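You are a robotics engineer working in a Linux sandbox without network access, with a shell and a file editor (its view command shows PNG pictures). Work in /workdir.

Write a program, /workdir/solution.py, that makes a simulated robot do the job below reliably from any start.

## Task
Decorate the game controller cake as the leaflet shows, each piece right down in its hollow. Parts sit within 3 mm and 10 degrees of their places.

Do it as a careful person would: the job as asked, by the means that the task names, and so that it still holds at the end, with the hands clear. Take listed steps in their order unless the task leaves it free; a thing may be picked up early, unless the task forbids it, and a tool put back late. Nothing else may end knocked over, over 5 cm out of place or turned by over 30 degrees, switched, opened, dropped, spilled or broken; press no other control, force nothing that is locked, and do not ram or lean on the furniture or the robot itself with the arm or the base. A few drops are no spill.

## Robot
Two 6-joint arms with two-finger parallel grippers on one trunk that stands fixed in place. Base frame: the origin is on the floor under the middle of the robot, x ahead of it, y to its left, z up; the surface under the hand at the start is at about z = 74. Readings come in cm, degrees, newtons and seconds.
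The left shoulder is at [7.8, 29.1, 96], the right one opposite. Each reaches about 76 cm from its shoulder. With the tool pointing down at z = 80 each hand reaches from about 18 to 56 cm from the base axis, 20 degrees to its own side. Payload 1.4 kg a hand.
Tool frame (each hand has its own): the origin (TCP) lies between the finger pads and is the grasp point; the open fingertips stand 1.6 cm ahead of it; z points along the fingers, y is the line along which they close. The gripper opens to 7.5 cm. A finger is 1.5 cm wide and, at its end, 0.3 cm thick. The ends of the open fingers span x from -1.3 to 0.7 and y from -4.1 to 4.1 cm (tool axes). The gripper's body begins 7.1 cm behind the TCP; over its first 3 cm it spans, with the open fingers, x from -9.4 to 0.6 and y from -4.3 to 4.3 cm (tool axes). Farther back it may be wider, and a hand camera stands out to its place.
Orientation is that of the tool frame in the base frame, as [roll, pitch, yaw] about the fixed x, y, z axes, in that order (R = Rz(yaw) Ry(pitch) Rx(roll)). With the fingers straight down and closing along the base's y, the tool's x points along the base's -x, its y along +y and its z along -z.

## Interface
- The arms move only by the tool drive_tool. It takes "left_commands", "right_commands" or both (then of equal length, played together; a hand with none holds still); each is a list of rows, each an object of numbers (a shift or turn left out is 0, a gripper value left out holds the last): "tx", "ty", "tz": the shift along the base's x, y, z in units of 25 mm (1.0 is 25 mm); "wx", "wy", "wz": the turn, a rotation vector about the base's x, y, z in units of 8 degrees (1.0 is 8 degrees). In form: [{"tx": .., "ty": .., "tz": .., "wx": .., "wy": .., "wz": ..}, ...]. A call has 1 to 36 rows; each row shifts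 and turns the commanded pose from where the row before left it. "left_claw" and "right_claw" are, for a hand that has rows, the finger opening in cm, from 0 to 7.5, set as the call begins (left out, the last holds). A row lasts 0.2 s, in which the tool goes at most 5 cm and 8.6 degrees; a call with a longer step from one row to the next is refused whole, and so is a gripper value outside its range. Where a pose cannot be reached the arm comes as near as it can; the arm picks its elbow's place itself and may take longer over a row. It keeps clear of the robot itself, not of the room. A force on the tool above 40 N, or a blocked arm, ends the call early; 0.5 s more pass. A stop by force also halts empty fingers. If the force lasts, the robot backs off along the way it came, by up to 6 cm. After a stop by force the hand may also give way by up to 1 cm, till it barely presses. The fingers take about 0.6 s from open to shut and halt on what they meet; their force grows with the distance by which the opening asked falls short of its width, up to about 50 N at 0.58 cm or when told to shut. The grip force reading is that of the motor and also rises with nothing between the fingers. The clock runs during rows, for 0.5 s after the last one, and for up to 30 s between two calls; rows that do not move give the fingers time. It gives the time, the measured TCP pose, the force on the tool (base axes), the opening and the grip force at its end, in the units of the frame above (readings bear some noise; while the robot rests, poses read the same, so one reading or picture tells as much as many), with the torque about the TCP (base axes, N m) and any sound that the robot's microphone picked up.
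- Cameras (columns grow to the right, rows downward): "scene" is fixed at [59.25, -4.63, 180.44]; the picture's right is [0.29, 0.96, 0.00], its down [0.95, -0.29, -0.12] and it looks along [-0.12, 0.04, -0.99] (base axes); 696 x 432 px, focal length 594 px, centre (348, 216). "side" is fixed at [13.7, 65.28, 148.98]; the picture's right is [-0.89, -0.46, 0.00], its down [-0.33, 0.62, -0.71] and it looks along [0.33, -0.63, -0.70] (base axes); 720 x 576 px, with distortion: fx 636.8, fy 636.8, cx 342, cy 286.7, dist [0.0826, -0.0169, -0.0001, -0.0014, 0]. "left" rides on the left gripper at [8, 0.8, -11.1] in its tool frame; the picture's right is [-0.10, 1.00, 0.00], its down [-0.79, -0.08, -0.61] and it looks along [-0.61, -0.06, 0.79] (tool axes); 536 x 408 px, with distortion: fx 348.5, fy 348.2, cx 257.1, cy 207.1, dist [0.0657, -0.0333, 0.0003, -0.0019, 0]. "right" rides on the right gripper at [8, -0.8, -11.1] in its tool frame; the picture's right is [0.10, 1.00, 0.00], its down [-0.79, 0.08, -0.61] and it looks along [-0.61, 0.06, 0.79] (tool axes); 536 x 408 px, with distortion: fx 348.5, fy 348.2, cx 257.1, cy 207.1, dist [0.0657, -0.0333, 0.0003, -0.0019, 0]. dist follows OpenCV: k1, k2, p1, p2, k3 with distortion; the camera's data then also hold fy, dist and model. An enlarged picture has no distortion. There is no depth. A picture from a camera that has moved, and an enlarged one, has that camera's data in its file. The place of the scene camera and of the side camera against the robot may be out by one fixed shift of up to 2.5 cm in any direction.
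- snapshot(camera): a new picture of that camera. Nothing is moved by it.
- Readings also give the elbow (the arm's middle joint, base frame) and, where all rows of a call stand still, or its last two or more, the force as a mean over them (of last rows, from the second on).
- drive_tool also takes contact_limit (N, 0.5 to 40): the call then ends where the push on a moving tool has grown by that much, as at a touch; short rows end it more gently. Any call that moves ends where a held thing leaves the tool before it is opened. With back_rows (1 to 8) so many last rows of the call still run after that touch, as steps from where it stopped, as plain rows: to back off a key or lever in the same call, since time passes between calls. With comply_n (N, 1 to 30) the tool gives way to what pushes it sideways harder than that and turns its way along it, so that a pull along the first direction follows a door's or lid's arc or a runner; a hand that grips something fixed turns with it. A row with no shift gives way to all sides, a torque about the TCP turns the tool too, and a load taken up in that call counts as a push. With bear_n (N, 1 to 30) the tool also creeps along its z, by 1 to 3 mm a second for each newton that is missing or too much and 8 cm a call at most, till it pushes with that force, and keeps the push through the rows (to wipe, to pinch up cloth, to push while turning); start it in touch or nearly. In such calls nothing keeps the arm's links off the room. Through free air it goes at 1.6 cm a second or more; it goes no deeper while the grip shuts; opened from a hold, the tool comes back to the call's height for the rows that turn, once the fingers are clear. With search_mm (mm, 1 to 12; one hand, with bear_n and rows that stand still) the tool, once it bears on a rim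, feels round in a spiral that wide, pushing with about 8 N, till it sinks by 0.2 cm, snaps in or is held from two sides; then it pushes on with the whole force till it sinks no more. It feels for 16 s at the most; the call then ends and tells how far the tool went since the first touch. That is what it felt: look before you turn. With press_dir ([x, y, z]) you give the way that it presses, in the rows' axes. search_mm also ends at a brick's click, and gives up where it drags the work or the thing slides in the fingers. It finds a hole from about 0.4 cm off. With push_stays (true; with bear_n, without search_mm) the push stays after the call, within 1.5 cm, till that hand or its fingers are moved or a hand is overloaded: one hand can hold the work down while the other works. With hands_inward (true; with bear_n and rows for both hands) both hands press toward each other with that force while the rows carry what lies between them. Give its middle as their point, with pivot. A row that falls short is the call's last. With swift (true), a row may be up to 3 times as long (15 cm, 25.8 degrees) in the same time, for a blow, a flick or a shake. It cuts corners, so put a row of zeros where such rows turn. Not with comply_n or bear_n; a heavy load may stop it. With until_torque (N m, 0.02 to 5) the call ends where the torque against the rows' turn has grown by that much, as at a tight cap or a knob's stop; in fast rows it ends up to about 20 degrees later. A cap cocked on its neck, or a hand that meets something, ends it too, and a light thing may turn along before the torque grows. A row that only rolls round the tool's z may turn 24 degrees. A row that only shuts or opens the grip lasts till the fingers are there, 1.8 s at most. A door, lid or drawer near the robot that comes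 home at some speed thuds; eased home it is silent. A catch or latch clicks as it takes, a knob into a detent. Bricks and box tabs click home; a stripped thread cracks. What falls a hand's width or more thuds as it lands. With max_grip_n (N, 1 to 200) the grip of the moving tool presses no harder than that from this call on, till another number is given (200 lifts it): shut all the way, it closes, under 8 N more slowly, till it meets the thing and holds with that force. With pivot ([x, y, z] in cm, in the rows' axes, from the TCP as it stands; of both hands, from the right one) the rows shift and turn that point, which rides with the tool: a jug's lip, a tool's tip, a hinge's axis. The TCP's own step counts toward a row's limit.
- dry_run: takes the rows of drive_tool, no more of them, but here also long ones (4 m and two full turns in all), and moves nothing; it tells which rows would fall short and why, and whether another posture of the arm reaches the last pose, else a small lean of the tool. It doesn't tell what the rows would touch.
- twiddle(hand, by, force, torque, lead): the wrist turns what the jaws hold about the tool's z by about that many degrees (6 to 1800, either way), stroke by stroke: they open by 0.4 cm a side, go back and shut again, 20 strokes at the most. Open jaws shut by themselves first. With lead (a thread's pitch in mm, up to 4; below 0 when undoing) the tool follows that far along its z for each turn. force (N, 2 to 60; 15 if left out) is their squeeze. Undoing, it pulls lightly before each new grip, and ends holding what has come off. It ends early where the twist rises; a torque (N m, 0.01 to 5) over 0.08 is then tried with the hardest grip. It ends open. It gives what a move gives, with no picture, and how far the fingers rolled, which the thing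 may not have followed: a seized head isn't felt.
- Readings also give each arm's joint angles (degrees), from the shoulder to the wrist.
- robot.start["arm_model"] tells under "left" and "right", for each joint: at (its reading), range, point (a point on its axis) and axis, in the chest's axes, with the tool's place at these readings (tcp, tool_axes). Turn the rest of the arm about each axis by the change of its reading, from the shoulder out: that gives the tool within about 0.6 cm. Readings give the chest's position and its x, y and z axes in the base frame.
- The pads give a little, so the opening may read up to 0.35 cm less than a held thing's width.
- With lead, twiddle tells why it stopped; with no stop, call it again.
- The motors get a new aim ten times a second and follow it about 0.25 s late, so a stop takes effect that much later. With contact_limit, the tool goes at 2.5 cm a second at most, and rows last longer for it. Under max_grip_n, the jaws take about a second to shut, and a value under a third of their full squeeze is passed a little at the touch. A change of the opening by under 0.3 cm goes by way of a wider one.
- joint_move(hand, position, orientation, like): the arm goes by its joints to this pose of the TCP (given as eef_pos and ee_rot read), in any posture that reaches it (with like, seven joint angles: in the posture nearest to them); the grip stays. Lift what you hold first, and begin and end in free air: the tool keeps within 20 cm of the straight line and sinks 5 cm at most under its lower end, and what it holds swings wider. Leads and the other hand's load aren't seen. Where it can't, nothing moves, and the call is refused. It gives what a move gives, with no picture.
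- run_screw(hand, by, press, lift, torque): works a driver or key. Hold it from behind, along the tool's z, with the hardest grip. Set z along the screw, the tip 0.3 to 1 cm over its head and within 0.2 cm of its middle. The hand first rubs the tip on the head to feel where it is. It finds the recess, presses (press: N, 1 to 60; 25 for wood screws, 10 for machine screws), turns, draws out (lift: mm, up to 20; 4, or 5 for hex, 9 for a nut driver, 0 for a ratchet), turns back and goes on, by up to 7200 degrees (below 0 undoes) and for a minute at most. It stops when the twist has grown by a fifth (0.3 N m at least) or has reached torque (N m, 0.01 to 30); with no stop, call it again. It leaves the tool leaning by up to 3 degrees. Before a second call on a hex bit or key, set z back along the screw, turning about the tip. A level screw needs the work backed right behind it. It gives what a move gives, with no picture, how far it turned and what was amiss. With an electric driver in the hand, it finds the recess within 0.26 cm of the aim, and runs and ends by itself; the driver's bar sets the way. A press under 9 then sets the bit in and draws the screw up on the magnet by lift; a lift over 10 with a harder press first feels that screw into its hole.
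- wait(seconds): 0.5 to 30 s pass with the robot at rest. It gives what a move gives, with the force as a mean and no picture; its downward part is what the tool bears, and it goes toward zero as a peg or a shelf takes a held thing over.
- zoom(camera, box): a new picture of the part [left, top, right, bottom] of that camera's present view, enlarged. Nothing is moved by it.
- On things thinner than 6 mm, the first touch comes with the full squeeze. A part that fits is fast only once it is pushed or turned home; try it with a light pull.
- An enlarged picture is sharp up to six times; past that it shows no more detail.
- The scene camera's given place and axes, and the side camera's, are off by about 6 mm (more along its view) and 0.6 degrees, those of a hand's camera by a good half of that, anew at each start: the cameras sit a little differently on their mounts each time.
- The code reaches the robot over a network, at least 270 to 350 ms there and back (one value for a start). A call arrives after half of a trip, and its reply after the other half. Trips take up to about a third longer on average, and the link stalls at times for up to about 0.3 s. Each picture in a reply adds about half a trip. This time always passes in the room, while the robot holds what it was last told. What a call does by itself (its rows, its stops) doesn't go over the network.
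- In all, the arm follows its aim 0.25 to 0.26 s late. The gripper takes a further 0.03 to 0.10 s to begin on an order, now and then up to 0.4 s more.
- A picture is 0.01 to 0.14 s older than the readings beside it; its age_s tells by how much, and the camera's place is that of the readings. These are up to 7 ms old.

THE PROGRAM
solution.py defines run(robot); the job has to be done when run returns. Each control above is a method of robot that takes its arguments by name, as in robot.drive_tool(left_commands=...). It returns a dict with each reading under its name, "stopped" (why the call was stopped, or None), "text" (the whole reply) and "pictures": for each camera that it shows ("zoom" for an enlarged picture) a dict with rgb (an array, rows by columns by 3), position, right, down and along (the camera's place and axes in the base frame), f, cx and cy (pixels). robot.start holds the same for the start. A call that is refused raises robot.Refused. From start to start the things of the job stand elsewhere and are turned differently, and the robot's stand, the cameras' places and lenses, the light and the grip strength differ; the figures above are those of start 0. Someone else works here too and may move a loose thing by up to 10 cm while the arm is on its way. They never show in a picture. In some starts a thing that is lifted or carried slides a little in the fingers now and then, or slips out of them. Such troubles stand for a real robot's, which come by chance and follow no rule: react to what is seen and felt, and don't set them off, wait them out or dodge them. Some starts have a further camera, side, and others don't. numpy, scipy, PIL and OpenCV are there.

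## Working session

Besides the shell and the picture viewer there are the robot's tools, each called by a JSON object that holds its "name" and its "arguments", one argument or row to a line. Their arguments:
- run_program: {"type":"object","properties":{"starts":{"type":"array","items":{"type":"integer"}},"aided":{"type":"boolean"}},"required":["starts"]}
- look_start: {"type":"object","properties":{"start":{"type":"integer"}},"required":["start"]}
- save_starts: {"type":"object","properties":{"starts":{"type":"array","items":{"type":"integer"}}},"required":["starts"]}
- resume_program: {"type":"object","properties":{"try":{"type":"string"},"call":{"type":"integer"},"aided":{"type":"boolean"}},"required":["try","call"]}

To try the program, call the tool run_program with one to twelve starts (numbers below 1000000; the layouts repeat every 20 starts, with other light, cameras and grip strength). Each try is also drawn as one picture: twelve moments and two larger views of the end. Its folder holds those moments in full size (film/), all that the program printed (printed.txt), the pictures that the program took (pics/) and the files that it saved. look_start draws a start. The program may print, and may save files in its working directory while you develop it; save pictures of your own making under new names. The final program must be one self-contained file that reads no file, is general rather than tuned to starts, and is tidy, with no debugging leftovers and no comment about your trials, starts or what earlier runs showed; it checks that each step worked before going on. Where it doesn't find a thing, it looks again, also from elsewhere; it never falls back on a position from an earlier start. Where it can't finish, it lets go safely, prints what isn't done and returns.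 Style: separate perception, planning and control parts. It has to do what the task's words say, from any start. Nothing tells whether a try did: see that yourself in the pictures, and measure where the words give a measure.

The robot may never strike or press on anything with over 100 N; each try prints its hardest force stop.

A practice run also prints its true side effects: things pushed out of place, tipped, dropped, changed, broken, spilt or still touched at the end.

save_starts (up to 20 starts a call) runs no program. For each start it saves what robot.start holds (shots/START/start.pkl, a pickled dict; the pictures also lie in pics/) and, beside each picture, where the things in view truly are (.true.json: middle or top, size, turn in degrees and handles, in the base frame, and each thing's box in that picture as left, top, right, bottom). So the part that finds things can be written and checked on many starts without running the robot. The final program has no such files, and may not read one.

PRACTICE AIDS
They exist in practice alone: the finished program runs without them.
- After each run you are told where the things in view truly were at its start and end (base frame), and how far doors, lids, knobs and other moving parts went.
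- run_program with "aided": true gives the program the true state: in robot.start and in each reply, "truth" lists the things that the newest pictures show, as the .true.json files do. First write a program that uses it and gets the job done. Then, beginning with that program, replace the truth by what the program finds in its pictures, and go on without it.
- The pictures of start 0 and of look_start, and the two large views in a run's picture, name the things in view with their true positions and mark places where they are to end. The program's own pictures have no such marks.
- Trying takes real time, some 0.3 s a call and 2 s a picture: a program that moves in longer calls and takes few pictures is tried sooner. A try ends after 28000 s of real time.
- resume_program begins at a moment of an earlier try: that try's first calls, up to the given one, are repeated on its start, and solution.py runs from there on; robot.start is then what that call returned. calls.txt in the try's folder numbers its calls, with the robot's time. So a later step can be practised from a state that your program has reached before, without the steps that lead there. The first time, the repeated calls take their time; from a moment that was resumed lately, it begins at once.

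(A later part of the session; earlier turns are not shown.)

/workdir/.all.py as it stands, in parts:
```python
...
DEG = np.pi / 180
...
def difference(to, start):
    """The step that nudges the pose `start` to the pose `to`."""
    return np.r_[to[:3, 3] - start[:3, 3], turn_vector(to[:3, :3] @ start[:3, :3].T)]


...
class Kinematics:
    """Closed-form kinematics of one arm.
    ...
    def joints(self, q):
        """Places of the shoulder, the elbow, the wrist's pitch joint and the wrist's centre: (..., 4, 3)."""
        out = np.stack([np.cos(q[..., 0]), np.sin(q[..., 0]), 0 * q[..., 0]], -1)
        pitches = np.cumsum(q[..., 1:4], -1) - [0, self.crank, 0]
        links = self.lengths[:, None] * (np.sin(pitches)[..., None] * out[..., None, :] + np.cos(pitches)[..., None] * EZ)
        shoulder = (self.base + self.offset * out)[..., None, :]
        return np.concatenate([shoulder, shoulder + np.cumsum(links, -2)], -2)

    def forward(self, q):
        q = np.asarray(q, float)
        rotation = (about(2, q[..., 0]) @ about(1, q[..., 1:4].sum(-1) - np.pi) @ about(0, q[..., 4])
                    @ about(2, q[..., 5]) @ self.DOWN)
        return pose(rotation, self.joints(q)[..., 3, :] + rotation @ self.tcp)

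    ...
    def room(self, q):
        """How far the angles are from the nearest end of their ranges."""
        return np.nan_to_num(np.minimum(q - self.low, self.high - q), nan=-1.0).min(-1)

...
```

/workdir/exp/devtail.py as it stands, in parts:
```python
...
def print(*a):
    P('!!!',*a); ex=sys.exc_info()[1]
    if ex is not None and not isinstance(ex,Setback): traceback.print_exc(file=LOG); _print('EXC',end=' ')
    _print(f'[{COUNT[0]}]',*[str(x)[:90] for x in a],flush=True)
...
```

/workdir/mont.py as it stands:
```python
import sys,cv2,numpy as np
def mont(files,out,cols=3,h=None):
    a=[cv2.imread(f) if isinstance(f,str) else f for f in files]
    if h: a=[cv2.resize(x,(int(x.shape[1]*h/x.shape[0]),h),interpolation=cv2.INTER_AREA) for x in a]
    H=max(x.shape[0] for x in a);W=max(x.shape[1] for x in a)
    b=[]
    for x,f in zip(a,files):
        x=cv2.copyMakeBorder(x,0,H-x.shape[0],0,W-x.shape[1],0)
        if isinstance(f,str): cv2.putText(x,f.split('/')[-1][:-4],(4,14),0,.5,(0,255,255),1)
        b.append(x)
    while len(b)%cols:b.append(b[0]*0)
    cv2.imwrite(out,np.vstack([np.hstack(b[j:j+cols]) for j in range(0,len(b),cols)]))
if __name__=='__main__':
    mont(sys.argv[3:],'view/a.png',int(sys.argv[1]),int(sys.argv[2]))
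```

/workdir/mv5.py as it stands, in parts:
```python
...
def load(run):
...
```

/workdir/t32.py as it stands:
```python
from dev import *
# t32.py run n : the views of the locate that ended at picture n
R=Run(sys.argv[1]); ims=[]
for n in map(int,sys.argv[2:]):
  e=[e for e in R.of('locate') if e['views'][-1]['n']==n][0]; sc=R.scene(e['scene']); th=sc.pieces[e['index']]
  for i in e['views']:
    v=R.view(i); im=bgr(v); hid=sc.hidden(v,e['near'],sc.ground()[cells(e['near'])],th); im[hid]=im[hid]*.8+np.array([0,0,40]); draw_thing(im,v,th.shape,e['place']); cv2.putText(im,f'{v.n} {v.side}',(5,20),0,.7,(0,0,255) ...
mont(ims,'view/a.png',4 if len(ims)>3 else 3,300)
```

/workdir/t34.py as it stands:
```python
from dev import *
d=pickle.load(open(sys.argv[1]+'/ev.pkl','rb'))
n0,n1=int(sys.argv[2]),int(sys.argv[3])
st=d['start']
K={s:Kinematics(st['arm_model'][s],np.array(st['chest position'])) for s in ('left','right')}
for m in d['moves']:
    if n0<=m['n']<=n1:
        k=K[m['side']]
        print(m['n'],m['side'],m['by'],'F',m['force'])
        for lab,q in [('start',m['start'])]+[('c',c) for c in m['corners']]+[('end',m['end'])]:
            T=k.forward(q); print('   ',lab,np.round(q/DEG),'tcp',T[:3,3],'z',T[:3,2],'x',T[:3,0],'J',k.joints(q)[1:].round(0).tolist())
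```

```bash
cd /workdir; sort -k2 -n /tmp/mem.log | tail -1; sort -k3 -n /tmp/mem.log | tail -1; grep -E "locate bar" runs/024_start46/log.txt | head -5; grep -B12 -A14 -E "no longer|out of reach" runs/024_start54/log.txt | cut -c1-170; python t32.py runs/024_start46 66
```

```text
00:54:48 1973 288948
00:58:48 1055 288964
[26|61] locate bar [40.38 25.52 74.27] tilt 90 s[0.9  0.86] clear el [56, 27] 
[30|70] locate bar [38.48 -5.49 74.74] tilt 0 s[0.88 0.88] clear el [62, 32] 
[66|169] locate bar [40.41 25.61 74.32] tilt 90 s[0.88 0.74] clear el [63, 25] 
[68|173] locate bar [40.42 25.47 74.31] tilt 90 s[0.93 0.82] clear el [63, 26] 
[70|177] locate bar [40.43 25.53 74.31] tilt 90 s[0.93 0.82] clear el [63, 26] 
[120|359]     line_up [ 0.51 -0.46  0.18] -> [ 0.05 -0.03 -0.06] 2
[122|361]   measure [ 0.02 -0.03  0.02] [0.9 0.2 0.1] s [0.85 0.78] 197 
[122|361]     over seat [0.12 0.03 2.71] tilt 1.0 yaw -23.4
[122|367]     line_up [ 0.11 -0.03  0.03] -> [-0.04 -0.01  0.04] 6
[124|369]   measure [-0.05  0.04  0.03] [-0.1 -0.3  0. ] s [0.83 0.76] 205 
[124|369]     over seat [0.15 0.17 2.8 ] tilt 1.0 yaw -19.8
[124|369]     line_up [-0.01  0.01  0.02] -> [-0.01  0.01  0.02] 0
[124|370]   dip 1.50 sunk [ 0.09 -0.07  0.77] F [-3.6, 1.5, -1.4]
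[124|372]   ENTERED [-0.12  0.06  1.84]
[126|376] seated? stick [ 0.08 -0.06  0.15] [-0.2  0.1 -0.6] [0.87 0.81] 160 
[126|376] ===== stick t 1364 cpu 147 sim 911
[127|380]   aim_at [0. 0. 0.] [0. 0. 0.] s [0.] 199 
[127|380] !!! stick: the stick is no longer where it was
[128|383] SEARCH stick [57.8  40.22 76.1 ]
[131|389] locate stick [69.58 39.56 74.86] tilt 76 s[0.76 0.73] clear el [48, 30] 
[131|389] search -> [69.58 39.56 74.86]
[132|392]   aim_at [-0.16 -0.06 -0.23] [-0.  -0.1 -0.4] s [0.74] 91 
[133|394]   aim_at [ 0.18 -0.09 -0.1 ] [ 0.   0.7 -1.6] s [0.81] 160 
[133|397]     trim [-0.16 -0.11 -0.01] -> [-0.1  -0.04  0.02]
[133|398]   shut left 3.08 lean 46 tips 0.55
[134|400]   check_hold [ 0.01 -0.01 -0.  ] [-0. -0.  0.] s [0.94] 105 
[134|400] dest [50.29  4.09 80.37] tilt 0 IN bend 48 lean -29
[135|404]     rims left [-0.08 -0.06 -0.19] 0.76/27 0.39/98 doubt 0.01
[136|405]   measure [0.01 0.02 0.02] [ 0.4 -0.3  0.1] s [0.94 0.64] 138 
[136|405]     over seat [0.28 0.24 3.77] tilt 0.3 yaw 39.8
[136|412]     line_up [ 0.15 -0.14 -0.  ] -> [-0.1   0.12  0.  ] 6
[137|413]     rims left [-0.    0.02 -0.02] 0.78/28 doubt 0.01
--
[146|458]     line_up [-0.   -0.03 -0.02] -> [0.02 0.02 0.  ] 6
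[147|459]     rims left [-0.06  0.1  -0.02] 0.70/26 0.44/132 doubt 0.01
[148|460]   measure [-0.01 -0.    0.01] [-0.2  0.5  0. ] s [0.94 0.44] 122 
[148|460]     over seat [ 0.02 -0.1   2.45] tilt 1.1 yaw -35.2
[148|465]     line_up [ 0.12 -0.06 -0.  ] -> [ 0.02  0.02 -0.01] 5
[149|466]     rims left [ 0.03 -0.04 -0.01] 0.76/25 doubt 0.01
[150|467]     rims right [-0.01  0.01 -0.  ] 0.66/43 0.66/45 doubt 0.01
[150|467]   measure [0. 0. 0.] [ 0.1 -0.  -0. ] s [0.93 0.39] 119 
[150|467]     over seat [0.18 0.11 2.37] tilt 2.0 yaw -40.2
[150|474]     line_up [-0.01  0.05 -0.  ] -> [-0.03 -0.05 -0.05] 6
[150|475]   dip 1.06 sunk [-0.03 -0.06  0.46] F [2.4, -3.4, 0.9]
[150|478]   ENTERED [-0.17  0.01  1.96]
[150|479] !!! stick: the place is out of reach
[152|487] locate stick [50.32  3.85 80.11] tilt 0 s[0.71 0.84] clear el [60, 22] 
[154|493] seated? cross [ 0.01  0.   -0.01] [0.5 0.4 0.5] [0.87 0.9 ] 117 
[154|493] seated? bar [-0.01  0.02  0.01] [-0.3 -0.1  0.9] [0.82 0.8 ] 49 
[154|493] seated? bar [-0.01 -0.01  0.  ] [-0.4 -0.   0.4] [0.81 0.77] 50 
[154|493] seated? pink button [-0.   -0.   -0.02] [-0.2  0.   0. ] [0.76 0.76] 40 [0. 0.]
[154|493] seated? green button [ 0.   -0.   -0.01] [ 0.1 -0.2 -0. ] [0.78 0.82] 44 [0. 0.]
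[154|493] seated? orange button [ 0.01  0.   -0.01] [ 0.  -0.2 -0. ] [0.79 0.82] 43 [0. 0.]
[154|493] seated? yellow button [ 0.01 -0.01  0.01] [ 0.1 -0.3 -0. ] [0.8  0.84] 47 [0. 0.]
[154|493] seated? stick [0.07 0.04 0.01] [ 1.1  1.5 -0.6] [0.81 0.79] 108 
[154|493] seated? stick [ 0.1   0.17 -0.  ] [-1.3  1.5 -0.1] [0.83 0.71] 110 
[154|493] !!! All pieces are in place.
[154|493] end t 1766 cpu 173
```

View /workdir/view/a.png

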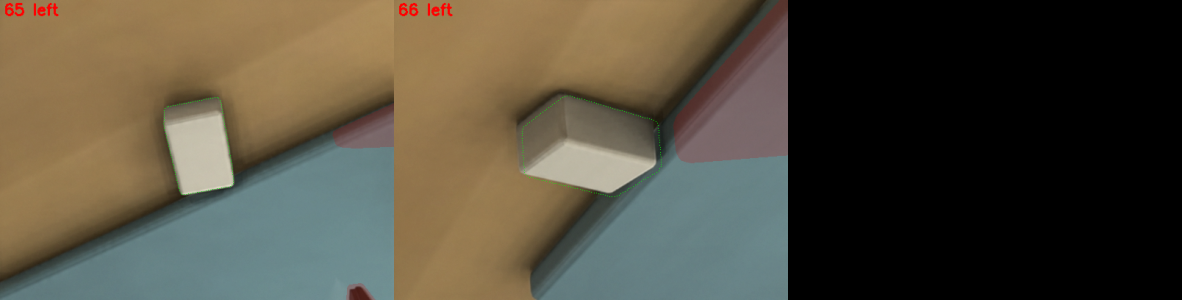

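```bash
cd /workdir; awk -F'[[|]' '$2>=134 && $2<=150' runs/024_start54/log.txt | grep -v rims | cut -c1-150; python t34.py runs/024_start54 134 150 | grep -E "^[0-9]|end" | cut -c1-75 | paste - - | cut -c1-140 | awk 'NR<12 || NR>70'; for s in 43 45 46 48 51 52 54; do echo == $s $(grep -c ENTERED runs/024_start$s/log.txt) $(grep -c MISSED runs/024_start$s/log.txt); grep -E "SHORT|DRY|STOPPED|SOUND|NO VIEW|SEARCH|FOLLOW|LAYOVER|UNCLEAR|^.*end t" runs/024_start$s/log.txt | cut -c1-220; done
```

```text
[134|400]   check_hold [ 0.01 -0.01 -0.  ] [-0. -0.  0.] s [0.94] 105 
[134|400] dest [50.29  4.09 80.37] tilt 0 IN bend 48 lean -29
[136|405]   measure [0.01 0.02 0.02] [ 0.4 -0.3  0.1] s [0.94 0.64] 138 
[136|405]     over seat [0.28 0.24 3.77] tilt 0.3 yaw 39.8
[136|412]     line_up [ 0.15 -0.14 -0.  ] -> [-0.1   0.12  0.  ] 6
[138|414]   measure [-0.    0.01  0.02] [0.2 0.1 0.1] s [0.94 0.56] 128 
[138|414]     over seat [0.21 0.19 2.77] tilt 2.6 yaw -43.8
[138|420]     line_up [-0.09  0.09  0.  ] -> [ 0.01 -0.02 -0.02] 6
[140|422]   measure [0.   0.01 0.01] [ 0.3 -0.1  0. ] s [0.94 0.62] 131 
[140|422]     over seat [0.15 0.2  2.95] tilt 0.9 yaw 44.9
[140|429]     line_up [-0.02 -0.05 -0.04] -> [-0.27  0.23 -0.03] 6
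[142|431]   measure [-0.02  0.    0.11] [0.1 0.6 0. ] s [0.94 0.55] 132 
[142|431]     over seat [0.58 0.56 3.73] tilt 1.5 yaw -43.7
[142|438]     line_up [-0.21  0.22 -0.  ] -> [-0.28  0.29  0.  ] 6
[142|439]   dip 2.06 sunk [-0.55  0.55 -0.12] F [-5.7, 4.9, -1.2]
[142|441]   dip -0.48 sunk [-1.17  1.15 -1.06] F [6.0, -6.6, 0.3]
[142|441]   MISSED [-1.17  1.15 -1.06]
[144|443]   measure [0.03 0.02 0.01] [ 0.6 -0.9  0.1] s [0.94 0.45] 130 
[144|443]     over seat [1.04 1.05 3.05] tilt 3.1 yaw -40.5
[144|450]     line_up [-1.01  0.86 -0.04] -> [-0.06 -0.07 -0.07] 6
[146|452]   measure [ 0.   -0.   -0.05] [-0.2 -0.3 -0. ] s [0.93 0.39] 115 
[146|452]     over seat [-0.04 -0.11  1.83] tilt 1.5 yaw -36.9
[146|458]     line_up [-0.   -0.03 -0.02] -> [0.02 0.02 0.  ] 6
[148|460]   measure [-0.01 -0.    0.01] [-0.2  0.5  0. ] s [0.94 0.44] 122 
[148|460]     over seat [ 0.02 -0.1   2.45] tilt 1.1 yaw -35.2
[148|465]     line_up [ 0.12 -0.06 -0.  ] -> [ 0.02  0.02 -0.01] 5
[150|467]   measure [0. 0. 0.] [ 0.1 -0.  -0. ] s [0.93 0.39] 119 
[150|467]     over seat [0.18 0.11 2.37] tilt 2.0 yaw -40.2
[150|474]     line_up [-0.01  0.05 -0.  ] -> [-0.03 -0.05 -0.05] 6
[150|475]   dip 1.06 sunk [-0.03 -0.06  0.46] F [2.4, -3.4, 0.9]
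[150|478]   ENTERED [-0.17  0.01  1.96]
[150|479] !!! stick: the place is out of reach
134 left swing F [3.9, -4.3, 0.8]	    end [-43.  57.  57.  67.  28. -96.] tcp [49.8   4.92 86.24] z [ 0.31  0
134 right swing F [-5.1, 0.0, -2.3]	    end [ 8. 45. 39. 76. 31. 55.] tcp [ 55.08 -17.71 100.11] z [ 0.22  0.56
136 left line_up F [-4.1, 3.5, -1.8]	    end [-43.  59.  56.  67.  28. -93.] tcp [49.55  5.17 84.92] z [ 0.3   0
136 left line_up F [-1.4, 2.4, -0.5]	    end [-43.  59.  56.  67.  28. -93.] tcp [49.68  5.11 85.1 ] z [ 0.3   0
136 left line_up F [-3.7, 2.6, -1.4]	    end [-43.  59.  55.  67.  28. -94.] tcp [49.84  4.9  85.31] z [ 0.31  0
136 left line_up F [-6.0, 8.1, -1.2]	    end [-43.  59.  54.  68.  28. -90.] tcp [49.84  4.95 85.5 ] z [ 0.31  0
136 left line_up F [-0.3, -0.1, -0.6]	    end [-43.  59.  54.  69.  28. -91.] tcp [49.82  4.99 85.74] z [ 0.31  0
136 left line_up F [-4.3, 3.6, -1.1]	    end [-43.  60.  54.  69.  28. -91.] tcp [49.75  5.01 85.11] z [ 0.3   0
136 left line_up F [0.1, -2.2, -0.3]	    end [-43.  60.  53.  69.  28. -89.] tcp [49.73  5.01 85.3 ] z [ 0.3   0
138 left line_up F [-3.3, 2.2, -0.8]	    end [-43.  60.  53.  69.  28. -91.] tcp [49.77  4.98 85.32] z [ 0.3   0
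138 left line_up F [-3.3, 3.5, -1.3]	    end [-43.  60.  53.  69.  28. -90.] tcp [49.81  4.97 85.43] z [ 0.3   0
== 43 9 1
[135|416] end t 1557 cpu 147
== 45 9 0
[127|360] end t 1350 cpu 141
== 46 2 0
[158|356] end t 1441 cpu 232
== 48 9 0
[134|383] end t 1406 cpu 147
== 51 9 0
[63|164] dest [31.25  7.25 74.3 ] tilt 90 LAYOVER bend 87 lean -22
[69|193] dest [ 36.   -46.    74.68] tilt 167 LAYOVER bend 115 lean -34
[95|278] dest [31.25  7.25 74.7 ] tilt 90 LAYOVER bend 49 lean 1
[147|452] end t 1637 cpu 183
== 52 9 0
[64|172] dest [29.75 -0.25 75.1 ] tilt 0 LAYOVER bend 62 lean -8
[138|419] end t 1592 cpu 159
== 54 9 1
[43|98] dest [31.5  -7.5  74.57] tilt 0 LAYOVER bend 118 lean 52
[128|383] SEARCH stick [57.8  40.22 76.1 ]
[154|493] end t 1766 cpu 173
```

```bash
cd /workdir; cat > t40.py <<'E'
from dev import *
d=pickle.load(open(sys.argv[1]+'/ev.pkl','rb'))
n0,n1=int(sys.argv[2]),int(sys.argv[3])
for m in d['moves']:
    if n0<=m['n']<=n1 and m['side']==sys.argv[4]:
        print(m['n'],m['by'][:5],'want',((m['corners'][-1]-m['start'])/DEG)[1:4],'got',((m['end']-m['start'])/DEG)[1:4],'sag',(m['sag']/DEG)[1:4],'band',(m['band']/DEG)[1:4],'roll %.1f'%((m['corners'][-1]-m['start'])[5]/DEG),m['adrift'])
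E
python t40.py runs/024_start54 124 150 left
```

```text
124 dip want [1.55 0.   0.  ] got [ 1.82 -0.24  0.02] sag [ 0.25 -0.03  0.42] band [1.39 0.82 0.79] roll 0.0 False
124 slide want [ 0.86  1.61 -2.47] got [ 0.83  1.07 -2.2 ] sag [ 0.25 -0.03  0.42] band [1.39 0.82 0.79] roll 0.0 False
124 slide want [-0.89 -1.83  2.72] got [-0.63 -2.01  2.34] sag [ 0.25 -0.03  0.42] band [1.39 0.82 0.8 ] roll -0.0 False
126 rise want [-0.91 -2.93  3.84] got [-0.7  -2.79  3.19] sag [ 0.25 -0.03  0.42] band [1.39 0.83 0.8 ] roll -0.0 False
126 swing want [-0.18  4.96  3.31] got [-0.54  5.44  2.35] sag [ 0.29 -0.01  0.29] band [1.36 0.8  0.76] roll 0.5 False
127 swing want [  2.63 -12.81  18.46] got [  2.48 -12.94  18.44] sag [0.22 0.09 0.13] band [1.38 0.75 0.6 ] roll 1.0 False
128 swing want [-24.32  29.     9.64] got [-24.16  28.96   9.61] sag [0.19 0.07 0.13] band [1.15 0.71 0.56] roll -94.8 False
129 swing want [ 30.45 -42.1   -4.48] got [ 30.05 -41.74  -4.82] sag [0.22 0.06 0.12] band [1.46 0.75 0.65] roll 52.8 False
130 swing want [-10.16  34.36 -45.36] got [ -9.93  34.24 -45.5 ] sag [0.14 0.13 0.05] band [1.49 0.83 0.86] roll 69.7 False
131 swing want [ 6.41 -8.52 -4.66] got [ 6.3  -8.24 -5.04] sag [0.19 0.11 0.02] band [1.59 0.87 0.92] roll -38.6 False
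132 slide want [ 3.86  2.92 -6.56] got [ 4.02  2.45 -6.05] sag [ 0.17  0.16 -0.05] band [1.6  0.87 0.89] roll -0.4 False
133 slide want [ 3.75  0.1  -4.07] got [ 3.99 -0.24 -4.3 ] sag [0.2  0.07 0.05] band [1.59 0.9  0.93] roll 0.2 False
133 trim want [0.   0.   0.31] got [ 0.02 -0.05  0.02] sag [0.2  0.07 0.05] band [1.59 0.9  0.93] roll 0.0 False
133 trim want [0.   0.   0.32] got [-0.04  0.02  0.24] sag [0.2  0.07 0.05] band [1.59 0.9  0.93] roll 0.0 False
133 rise want [-8.61 -3.74 12.35] got [-8.52 -3.78 12.5 ] sag [0.2  0.07 0.05] band [1.59 0.94 0.93] roll 0.0 False
134 swing want [ 0.04 -3.56 46.59] got [ 0.74 -5.45 47.46] sag [0.21 0.06 0.08] band [1.43 0.8  0.5 ] roll -84.0 False
136 line_ want [ 1.36  0.   -0.68] got [ 1.87 -0.44  0.02] sag [ 0.35 -0.1   0.24] band [1.38 0.74 0.58] roll 2.7 False
136 line_ want [ 0.    0.   -0.37] got [-0.01 -0.43  0.04] sag [ 0.46 -0.1   0.38] band [1.34 0.74 0.64] roll 0.3 False
136 line_ want [0. 0. 0.] got [ 0.   -0.55  0.08] sag [ 0.46 -0.1   0.46] band [1.35 0.74 0.67] roll -0.5 False
136 line_ want [0. 0. 0.] got [ 0.25 -0.88  0.3 ] sag [ 0.46 -0.1   0.46] band [1.35 0.74 0.67] roll 3.3 False
136 line_ want [0.   0.   0.55] got [-0.11 -0.36  0.85] sag [ 0.46 -0.1   0.46] band [1.35 0.74 0.67] roll -1.1 False
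136 line_ want [0.57 0.   0.  ] got [ 0.97 -0.43  0.08] sag [ 0.46 -0.1   0.52] band [1.35 0.74 0.65] roll 0.6 False
136 line_ want [0. 0. 0.] got [-0.05 -0.33 -0.04] sag [ 0.54 -0.1   0.52] band [1.32 0.74 0.66] roll 2.3 False
138 line_ want [0.   0.   0.55] got [ 0.09 -0.23  0.58] sag [ 0.54 -0.1   0.52] band [1.32 0.74 0.65] roll -2.2 False
138 line_ want [0. 0. 0.] got [ 0.1  -0.48  0.11] sag [ 0.54 -0.1   0.53] band [1.32 0.74 0.65] roll 1.1 False
138 line_ want [0.   0.   0.37] got [-0.   -0.27  0.49] sag [ 0.54 -0.1   0.53] band [1.32 0.74 0.65] roll -0.9 False
138 line_ want [0. 0. 0.] got [ 0.01 -0.36  0.06] sag [ 0.54 -0.1   0.55] band [1.32 0.74 0.64] roll 1.0 False
138 line_ want [0.65 0.   0.  ] got [ 0.31 -0.04 -0.07] sag [ 0.54 -0.1   0.55] band [1.32 0.73 0.65] roll 2.0 False
138 line_ want [0.   0.   0.47] got [ 0.11 -0.27  0.73] sag [ 0.47 -0.1   0.55] band [1.35 0.74 0.64] roll -2.8 False
140 line_ want [0. 0. 0.] got [-0.    0.01 -0.11] sag [ 0.47 -0.1   0.61] band [1.35 0.74 0.62] roll -0.3 False
140 line_ want [0. 0. 0.] got [ 0.03 -0.49  0.11] sag [ 0.47 -0.1   0.61] band [1.35 0.74 0.62] roll 0.8 False
140 line_ want [0.54 0.   0.  ] got [ 0.66  0.06 -0.21] sag [ 0.47 -0.1   0.61] band [1.35 0.73 0.63] roll 2.7 False
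140 line_ want [0.   0.   0.45] got [ 0.19 -0.68  0.57] sag [ 0.49 -0.1   0.61] band [1.34 0.73 0.63] roll -2.6 False
140 line_ want [0. 0. 0.] got [ 0.02 -0.92  0.27] sag [ 0.49 -0.1   0.63] band [1.34 0.73 0.62] roll 3.5 False
140 line_ want [0.   0.   0.84] got [ 0.14 -1.09  1.64] sag [ 0.49 -0.1   0.63] band [1.35 0.74 0.62] roll -2.6 False
140 line_ want [0.77 0.   0.  ] got [ 0.36 -1.17  0.16] sag [ 0.49 -0.1   0.79] band [1.35 0.73 0.56] roll 0.0 False
142 line_ want [1.3  0.   0.58] got [ 1.56 -0.36  0.61] sag [ 0.41 -0.1   0.79] band [1.38 0.73 0.57] roll 1.9 False
142 line_ want [0. 0. 0.] got [ 0.01 -0.63 -0.02] sag [ 0.46 -0.1   0.8 ] band [1.36 0.73 0.57] roll 1.0 False
142 line_ want [0.   0.   0.54] got [ 0.19 -0.6   0.56] sag [ 0.46 -0.1   0.8 ] band [1.36 0.73 0.57] roll -0.6 False
142 line_ want [0.   0.   0.48] got [ 0.1  -0.6   0.48] sag [ 0.46 -0.1   0.8 ] band [1.37 0.73 0.57] roll 0.0 False
142 line_ want [0.51 0.   0.42] got [ 0.88 -0.8   0.55] sag [ 0.46 -0.1   0.8 ] band [1.37 0.73 0.57] roll 0.5 False
142 line_ want [0.   0.   0.44] got [ 0.18 -1.04  0.84] sag [ 0.53 -0.1   0.83] band [1.34 0.73 0.56] roll 0.0 False
142 line_ want [0.   0.   0.36] got [ 0.12 -1.    0.27] sag [ 0.53 -0.1   0.91] band [1.34 0.73 0.53] roll 0.5 False
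142 dip want [2.28 0.   0.  ] got [ 2.26 -1.52  0.43] sag [ 0.53 -0.1   0.89] band [1.34 0.73 0.55] roll 0.0 False
142 dip want [-0.53  0.    0.  ] got [-0.27 -1.23 -0.04] sag [ 0.53 -0.1   0.89] band [1.35 0.73 0.53] roll 0.0 False
144 line_ want [0.   0.   2.94] got [ 0.8  -1.68  3.35] sag [ 0.53 -0.1   0.89] band [1.35 0.73 0.56] roll 1.7 False
144 line_ want [0.   0.   0.58] got [ 0.11 -1.23  0.56] sag [ 0.53 -0.1   0.97] band [1.35 0.73 0.52] roll 0.5 False
144 line_ want [0.86 0.   0.82] got [ 1.17 -2.02  1.26] sag [ 0.53 -0.1   0.96] band [1.35 0.72 0.53] roll 0.8 False
144 line_ want [0.73 0.   0.86] got [ 1.54 -2.38  1.52] sag [ 0.59 -0.1   1.05] band [1.33 0.72 0.5 ] roll 0.5 False
144 line_ want [0.46 0.   0.86] got [ 2.89 -7.08  3.5 ] sag [ 0.75 -0.1   1.19] band [1.27 0.72 0.49] roll 0.5 False
144 line_ want [1.19 0.   1.84] got [ 0.72  5.   -1.75] sag [ 0.75 -0.1   1.19] band [1.27 0.71 0.5 ] roll 1.6 False
144 line_ want [-1.89  0.    0.55] got [-1.1   0.21  0.44] sag [ 0.75 -0.1   1.19] band [1.27 0.72 0.5 ] roll -1.2 False
146 line_ want [-0.86  0.    0.  ] got [-0.59  0.51 -0.34] sag [ 0.75 -0.1   1.19] band [1.27 0.72 0.5 ] roll -0.5 False
146 line_ want [-0.57  0.    0.  ] got [-0.39  0.73 -0.76] sag [ 0.75 -0.1   1.19] band [1.27 0.72 0.5 ] roll 0.0 False
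146 line_ want [-0.6  0.   0. ] got [-0.43 -0.12 -0.18] sag [ 0.75 -0.1   1.19] band [1.27 0.72 0.49] roll 2.5 False
146 line_ want [0.   0.   0.58] got [ 0.36 -0.72  0.47] sag [ 0.75 -0.1   1.19] band [1.27 0.72 0.5 ] roll -2.4 False
146 line_ want [0.   0.   0.49] got [ 0.43 -0.82  0.82] sag [ 0.75 -0.1   1.19] band [1.27 0.72 0.5 ] roll 0.0 False
146 line_ want [0. 0. 0.] got [ 0.64 -1.29  0.86] sag [ 0.75 -0.1   1.19] band [1.27 0.72 0.5 ] roll 2.4 False
148 line_ want [0. 0. 0.] got [-0.16  0.41  0.53] sag [ 0.75 -0.1   1.19] band [1.27 0.72 0.5 ] roll -2.7 False
148 line_ want [ 0.    0.   -0.74] got [-0.46  0.96 -0.63] sag [ 0.75 -0.1   1.19] band [1.27 0.72 0.5 ] roll 0.6 False
148 line_ want [ 0.    0.   -0.74] got [-0.14  0.23 -0.49] sag [ 0.75 -0.1   1.19] band [1.27 0.72 0.5 ] roll 0.2 False
148 line_ want [ 0.    0.   -0.42] got [-0.07  0.15 -0.21] sag [ 0.75 -0.1   1.19] band [1.27 0.72 0.5 ] roll -0.4 False
148 line_ want [0. 0. 0.] got [ 0.08 -0.2   0.13] sag [ 0.75 -0.1   1.19] band [1.27 0.72 0.5 ] roll -3.1 False
150 line_ want [0. 0. 0.] got [ 0.42 -0.81  0.58] sag [ 0.75 -0.1   1.19] band [1.27 0.72 0.5 ] roll 1.0 False
150 line_ want [0. 0. 0.] got [-1.    2.06 -0.96] sag [ 0.75 -0.1   1.19] band [1.27 0.72 0.5 ] roll -0.2 False
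150 line_ want [ 0.    0.   -0.68] got [ 0.05 -0.15 -1.22] sag [ 0.75 -0.1   1.19] band [1.27 0.72 0.49] roll 2.5 False
150 line_ want [0.   0.   0.49] got [ 0.55 -1.13  0.68] sag [ 0.75 -0.1   1.19] band [1.27 0.72 0.49] roll 0.5 False
150 line_ want [0.   0.   0.56] got [ 0.39 -0.79  1.03] sag [ 0.75 -0.1   1.19] band [1.27 0.72 0.5 ] roll 0.0 False
150 line_ want [0. 0. 0.] got [-0.35  0.57 -0.14] sag [ 0.75 -0.1   1.19] band [1.27 0.72 0.5 ] roll 0.9 False
150 line_ want [0. 0. 0.] got [ 0.37 -0.52  0.36] sag [ 0.75 -0.1   1.19] band [1.27 0.72 0.5 ] roll -1.5 False
150 dip want [1.17 0.   0.  ] got [ 1.07 -0.19 -0.18] sag [ 0.75 -0.1   1.19] band [1.27 0.71 0.51] roll 0.0 False
150 slide want [ 0.15  3.57 -3.7 ] got [ 0.62  0.76 -1.71] sag [ 0.75 -0.1   1.19] band [1.27 0.72 0.51] roll 0.0 False
150 slide want [ 0.1   1.55 -1.65] got [ 0.05  1.32 -1.18] sag [ 0.75 -0.1   1.19] band [1.27 0.72 0.5 ] roll -0.0 False
150 rise want [-2.73  0.77  2.73] got [-3.01  0.79  1.52] sag [ 0.75 -0.1   1.19] band [1.26 0.71 0.51] roll 0.0 False
150 rise want [-0.68  1.66  0.48] got [-0.9   1.69 -0.46] sag [ 0.75 -0.1   1.19] band [1.26 0.71 0.51] roll 0.0 False
150 swing want [-10.74  13.82  -9.17] got [-10.12  12.16  -9.15] sag [ 0.75 -0.1   1.19] band [1.25 0.75 0.41] roll -19.0 False
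```

```bash
cd /workdir; cat > t41.py <<'E'
from dev import *
# what the errors of successive moves have in common
U=[[] for _ in range(6)]; C=[]; seq=[]
for run in sys.argv[1:]:
    d=pickle.load(open(run+'/ev.pkl','rb')); st=d['start']
    for side in('left','right'):
        k=Kinematics(st['arm_model'][side],np.array(st['chest position'])); M=[m for m in d['moves'] if m['side']==side]
        S=[]
        for m in M:
            c=m['corners']; last=c[-1]-(c[-2] if len(c)>1 else m['start']); ways=np.where(np.abs(last)>.005*DEG,np.sign(last),0)
            free=m['by'] in('swing','line_up','rise') and k.room(c[-1])>1.5*DEG and not m['adrift']
            S.append(dict(free=free,by=m['by'],ways=ways,e=m['end']-c[-1],sag=m['sag'],q=c[-1],band=m['band'],k=k,run=run,n=m['n'],size=np.linalg.norm(difference(k.forward(c[-1]),k.forward(m['start']))[:3])))
        seq.append(S)
L=[s for S in seq for s in S if s['by']=='line_up']
for j in range(6):
    u=np.abs([s['e'][j] for s in L if s['ways'][j]==0])/DEG; print(j,len(u),np.percentile(u,[50,75,90,95,98]))
for j in (1,2,3):
    P=np.array([(a['e'][j],b['e'][j]) for S in seq for a,b in zip(S,S[1:]) if a['by']==b['by']=='line_up' and a['ways'][j]==0==b['ways'][j] and '024_start54' not in a['run']])/DEG
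    for lo,hi in((.1,.2),(.2,.4),(.4,9)):
        p=P[(abs(P[:,0])>lo)&(abs(P[:,0])<=hi)]
        if len(p): print('uncommanded',j,lo,hi,len(p),'next mean %.2f'%(p[:,1]*np.sign(p[:,0])).mean())
# Cartesian offset (tool position of implied aim error) variogram over fully commanded moves
def off(s): return difference(s['k'].forward(s['q']+s['e']+s['sag']),s['k'].forward(s['q']))
def wr(s): return s['k'].joints(s['q']+s['e']+s['sag'])[3]-s['k'].joints(s['q'])[3]
for lag in(1,2,4,8,16):
    D=[(b['e']+b['sag']-a['e']-a['sag'])/DEG for S in seq for F in [[s for s in S if s['free'] and s['ways'][1:4].all()]] for a,b in zip(F,F[lag:])]
    print(lag,len(D),np.std(D,0))
for lo,hi in((0,2),(2,8),(8,20),(20,40),(40,100)):
    E=np.array([s['e']/DEG for S in seq for s in S if s['free'] and s['ways'][1:4].all() and lo<=s['size']<hi and s['q'][2]-s['k'].crank>40*DEG]); print('size',lo,hi,len(E),E.std(0))
for j in(1,2,3):
    P=np.array([(a['e'][j],b['e'][j]+b['sag'][j]-a['sag'][j]) for S in seq for a,b in zip(S,S[1:]) if a['by']=='swing' and b['free'] and b['size']<3 and a['ways'][j]!=0!=b['ways'][j]])/DEG
    print('after swing',j,len(P),'slope %.2f'%(P[:,0]@P[:,1]/(P[:,0]@P[:,0])),P.std(0))
    P=np.array([(a['e'][j],b['e'][j]+b['sag'][j]-a['sag'][j]) for S in seq for a,b in zip(S,S[1:]) if a['by']=='line_up'==b['by'] and a['ways'][j]!=0!=b['ways'][j]])/DEG
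    print('line_up',j,len(P),'slope %.2f'%(P[:,0]@P[:,1]/(P[:,0]@P[:,0])),P.std(0))
E
python t41.py runs/022_start{0,1,13,15,17,19} runs/023_start{42,44,54,56} runs/024_start*
```

```text
0 1068 [0.03 0.06 0.09 0.1  0.12]
1 852 [0.04 0.08 0.14 0.2  0.3 ]
2 1079 [0.11 0.22 0.43 0.63 0.96]
3 676 [0.08 0.14 0.23 0.32 0.42]
4 389 [0.04 0.06 0.09 0.1  0.11]
5 173 [0.02 0.04 0.06 0.07 0.08]
uncommanded 1 0.1 0.2 78 next mean -0.05
uncommanded 1 0.2 0.4 14 next mean -0.04
uncommanded 2 0.1 0.2 221 next mean -0.03
uncommanded 2 0.2 0.4 126 next mean 0.04
uncommanded 2 0.4 9 69 next mean 0.21
uncommanded 3 0.1 0.2 117 next mean -0.04
uncommanded 3 0.2 0.4 45 next mean 0.02
uncommanded 3 0.4 9 6 next mean 0.08
1 1751 [0.26 0.41 0.57 0.46 0.26 0.28]
2 1717 [0.27 0.41 0.59 0.46 0.25 0.28]
4 1649 [0.27 0.42 0.61 0.46 0.26 0.28]
8 1513 [0.26 0.43 0.61 0.48 0.26 0.29]
16 1241 [0.27 0.43 0.62 0.51 0.27 0.29]
size 0 2 229 [0.09 0.22 0.37 0.28 0.07 0.08]
size 2 8 325 [0.13 0.23 0.32 0.33 0.2  0.2 ]
size 8 20 478 [0.18 0.26 0.36 0.34 0.2  0.2 ]
size 20 40 463 [0.25 0.34 0.43 0.33 0.2  0.25]
size 40 100 107 [0.31 0.35 0.48 0.4  0.21 0.3 ]
after swing 1 217 slope 0.15 [0.34 0.26]
line_up 1 40 slope 0.25 [0.49 0.51]
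after swing 2 53 slope -0.14 [0.34 0.36]Traceback (most recent call last):
  File "/workdir/t41.py", line 34, in <module>
    print('line_up',j,len(P),'slope %.2f'%(P[:,0]@P[:,1]/(P[:,0]@P[:,0])),P.std(0))
                                           ~^^^^^
IndexError: too many indices for array: array is 1-dimensional, but 2 were indexed
```

```bash
cd /workdir; cat > t42.py <<'E'
from dev import *
d=pickle.load(open(sys.argv[1]+'/ev.pkl','rb')); st=d['start']; side=sys.argv[4]; k=Kinematics(st['arm_model'][side],np.array(st['chest position']))
n0,n1=int(sys.argv[2]),int(sys.argv[3])
for m in d['moves']:
    if n0<=m['n']<=n1 and m['side']==side and m['by'] in('swing','rise'):
        c=m['corners'][-1]; e=m['end']-c+m['sag']; D=difference(k.forward(c+e),k.forward(c))
        print(m['n'],m['by'],len(m['corners']),np.round(c/DEG),'implied',e/DEG,D[:3],np.round(D[3:]/DEG,1))
E
python t42.py runs/024_start54 110 160 left; grep -n -A3 -B3 "^4[78][0-9] " runs/024_start54/calls.txt | head -0; awk '$2>985 && $2<1012' runs/024_start54/calls.txt
```

```text
115 swing 1 [-23.  10. 133.  11.  -0.  -0.] implied [ 0.08  0.44  0.24 -0.34 -0.24 -0.23] [-0.12  0.05 -0.31] [ 0.   0.4 -0.2]
117 rise 6 [-23.   5. 128.  21.  -0.  -0.] implied [ 0.04  0.26  0.22  0.02 -0.24  0.01] [-0.19  0.03 -0.25] [-0.   0.5 -0.1]
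118 swing 1 [-36.  50.  62.  40.  -2.  -3.] implied [-0.07  0.11  0.06  0.31 -0.07  0.08] [-0.19  0.03 -0.17] [ 0.2  0.4 -0. ]
126 rise 2 [-36.  52.  58.  43.  -2.  -3.] implied [-0.11  0.46  0.11 -0.23 -0.03  0.12] [-0.11 -0.08 -0.46] [ 0.1  0.3 -0. ]
126 swing 3 [12. 52. 63. 46. -1. -2.] implied [ 0.4  -0.07  0.47 -0.67  0.39  0.66] [-0.04  0.42 -0.13] [ 0.2 -0.2  1.1]
127 swing 1 [12. 54. 51. 63. -1. -1.] implied [-0.03  0.07 -0.04  0.11  0.04  0.39] [-0.03 -0.06 -0.04] [-0.1  0.1  0.4]
128 swing 1 [  1.  30.  79.  73.  14. -95.] implied [-0.2   0.36  0.03  0.1  -0.13  0.74] [-0.09 -0.17 -0.26] [-0.1  0.3  0.5]
129 swing 1 [  9.  61.  37.  68. -16. -42.] implied [-0.22 -0.18  0.42 -0.22  0.1  -0.08] [-0.01 -0.17 -0.03] [ 0.1  0.  -0.3]
130 swing 1 [ 4. 50. 72. 23. 24. 27.] implied [-0.05  0.37  0.01 -0.09 -0.31 -0.18] [-0.03 -0.12 -0.36] [-0.2  0.4 -0.4]
131 swing 1 [ 12.  57.  63.  18. -12. -12.] implied [-0.16  0.07  0.39 -0.35  0.08  0.57] [-0.05 -0.2  -0.25] [-0.3  0.1  0.3]
133 rise 6 [ 12.  56.  62.  20. -12. -12.] implied [-0.13  0.29  0.03  0.2  -0.02  0.23] [-0.12 -0.19 -0.36] [-0.3  0.5  0. ]
134 swing 3 [-43.  56.  59.  66.  28. -96.] implied [ 0.02  0.92 -1.83  0.95 -0.29 -0.04] [ 0.18 -0.23 -0.02] [-0.2  0.2 -0. ]
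150 rise 2 [-43.  71.  32.  86.  28. -82.] implied [-0.05  0.48 -0.08 -0.02 -0.21  0.17] [-0.11 -0.02 -0.4 ] [0.1 0.3 0.1]
150 rise 1 [-43.  71.  32.  86.  28. -82.] implied [-0.04  0.54 -0.07  0.25 -0.29  0.14] [-0.2   0.05 -0.45] [0.3 0.7 0.1]
150 swing 1 [ -34.   60.   46.   76.    6. -101.] implied [ 0.21  1.37 -1.75  1.2   0.07  0.13] [ 0.07  0.2  -0.38] [0.5 0.6 0.3]
151 swing 1 [-20.  34.  94.  26. -37. -47.] implied [ 0.12  0.39 -0.09  0.43 -0.   -0.02] [-0.12  0.15 -0.31] [0.2 0.7 0.1]
152 swing 1 [-36.  30.  67.  65.   6.  17.] implied [ 0.24  0.5  -0.6  -0.05 -0.34 -0.51] [ 0.27 -0.04 -0.06] [-0.2  0.  -0.3]
153 swing 1 [  5. -15. 117.  73.  -0.  -0.] implied [ 0.1  -0.01 -0.2   0.21 -0.42 -0.16] [-0.   -0.08  0.09] [-0.4 -0.  -0.1]
479 987.6 s drive_tool
480 987.9 s zoom
481 988.9 s zoom
482 992.2 s drive_tool
483 994.0 s drive_tool
484 995.9 s drive_tool
485 997.9 s drive_tool
486 999.8 s drive_tool
487 1001.6 s drive_tool
488 1003.7 s drive_tool
489 1004.2 s zoom
490 1005.4 s zoom
491 1008.3 s drive_tool
492 1010.2 s drive_tool
```

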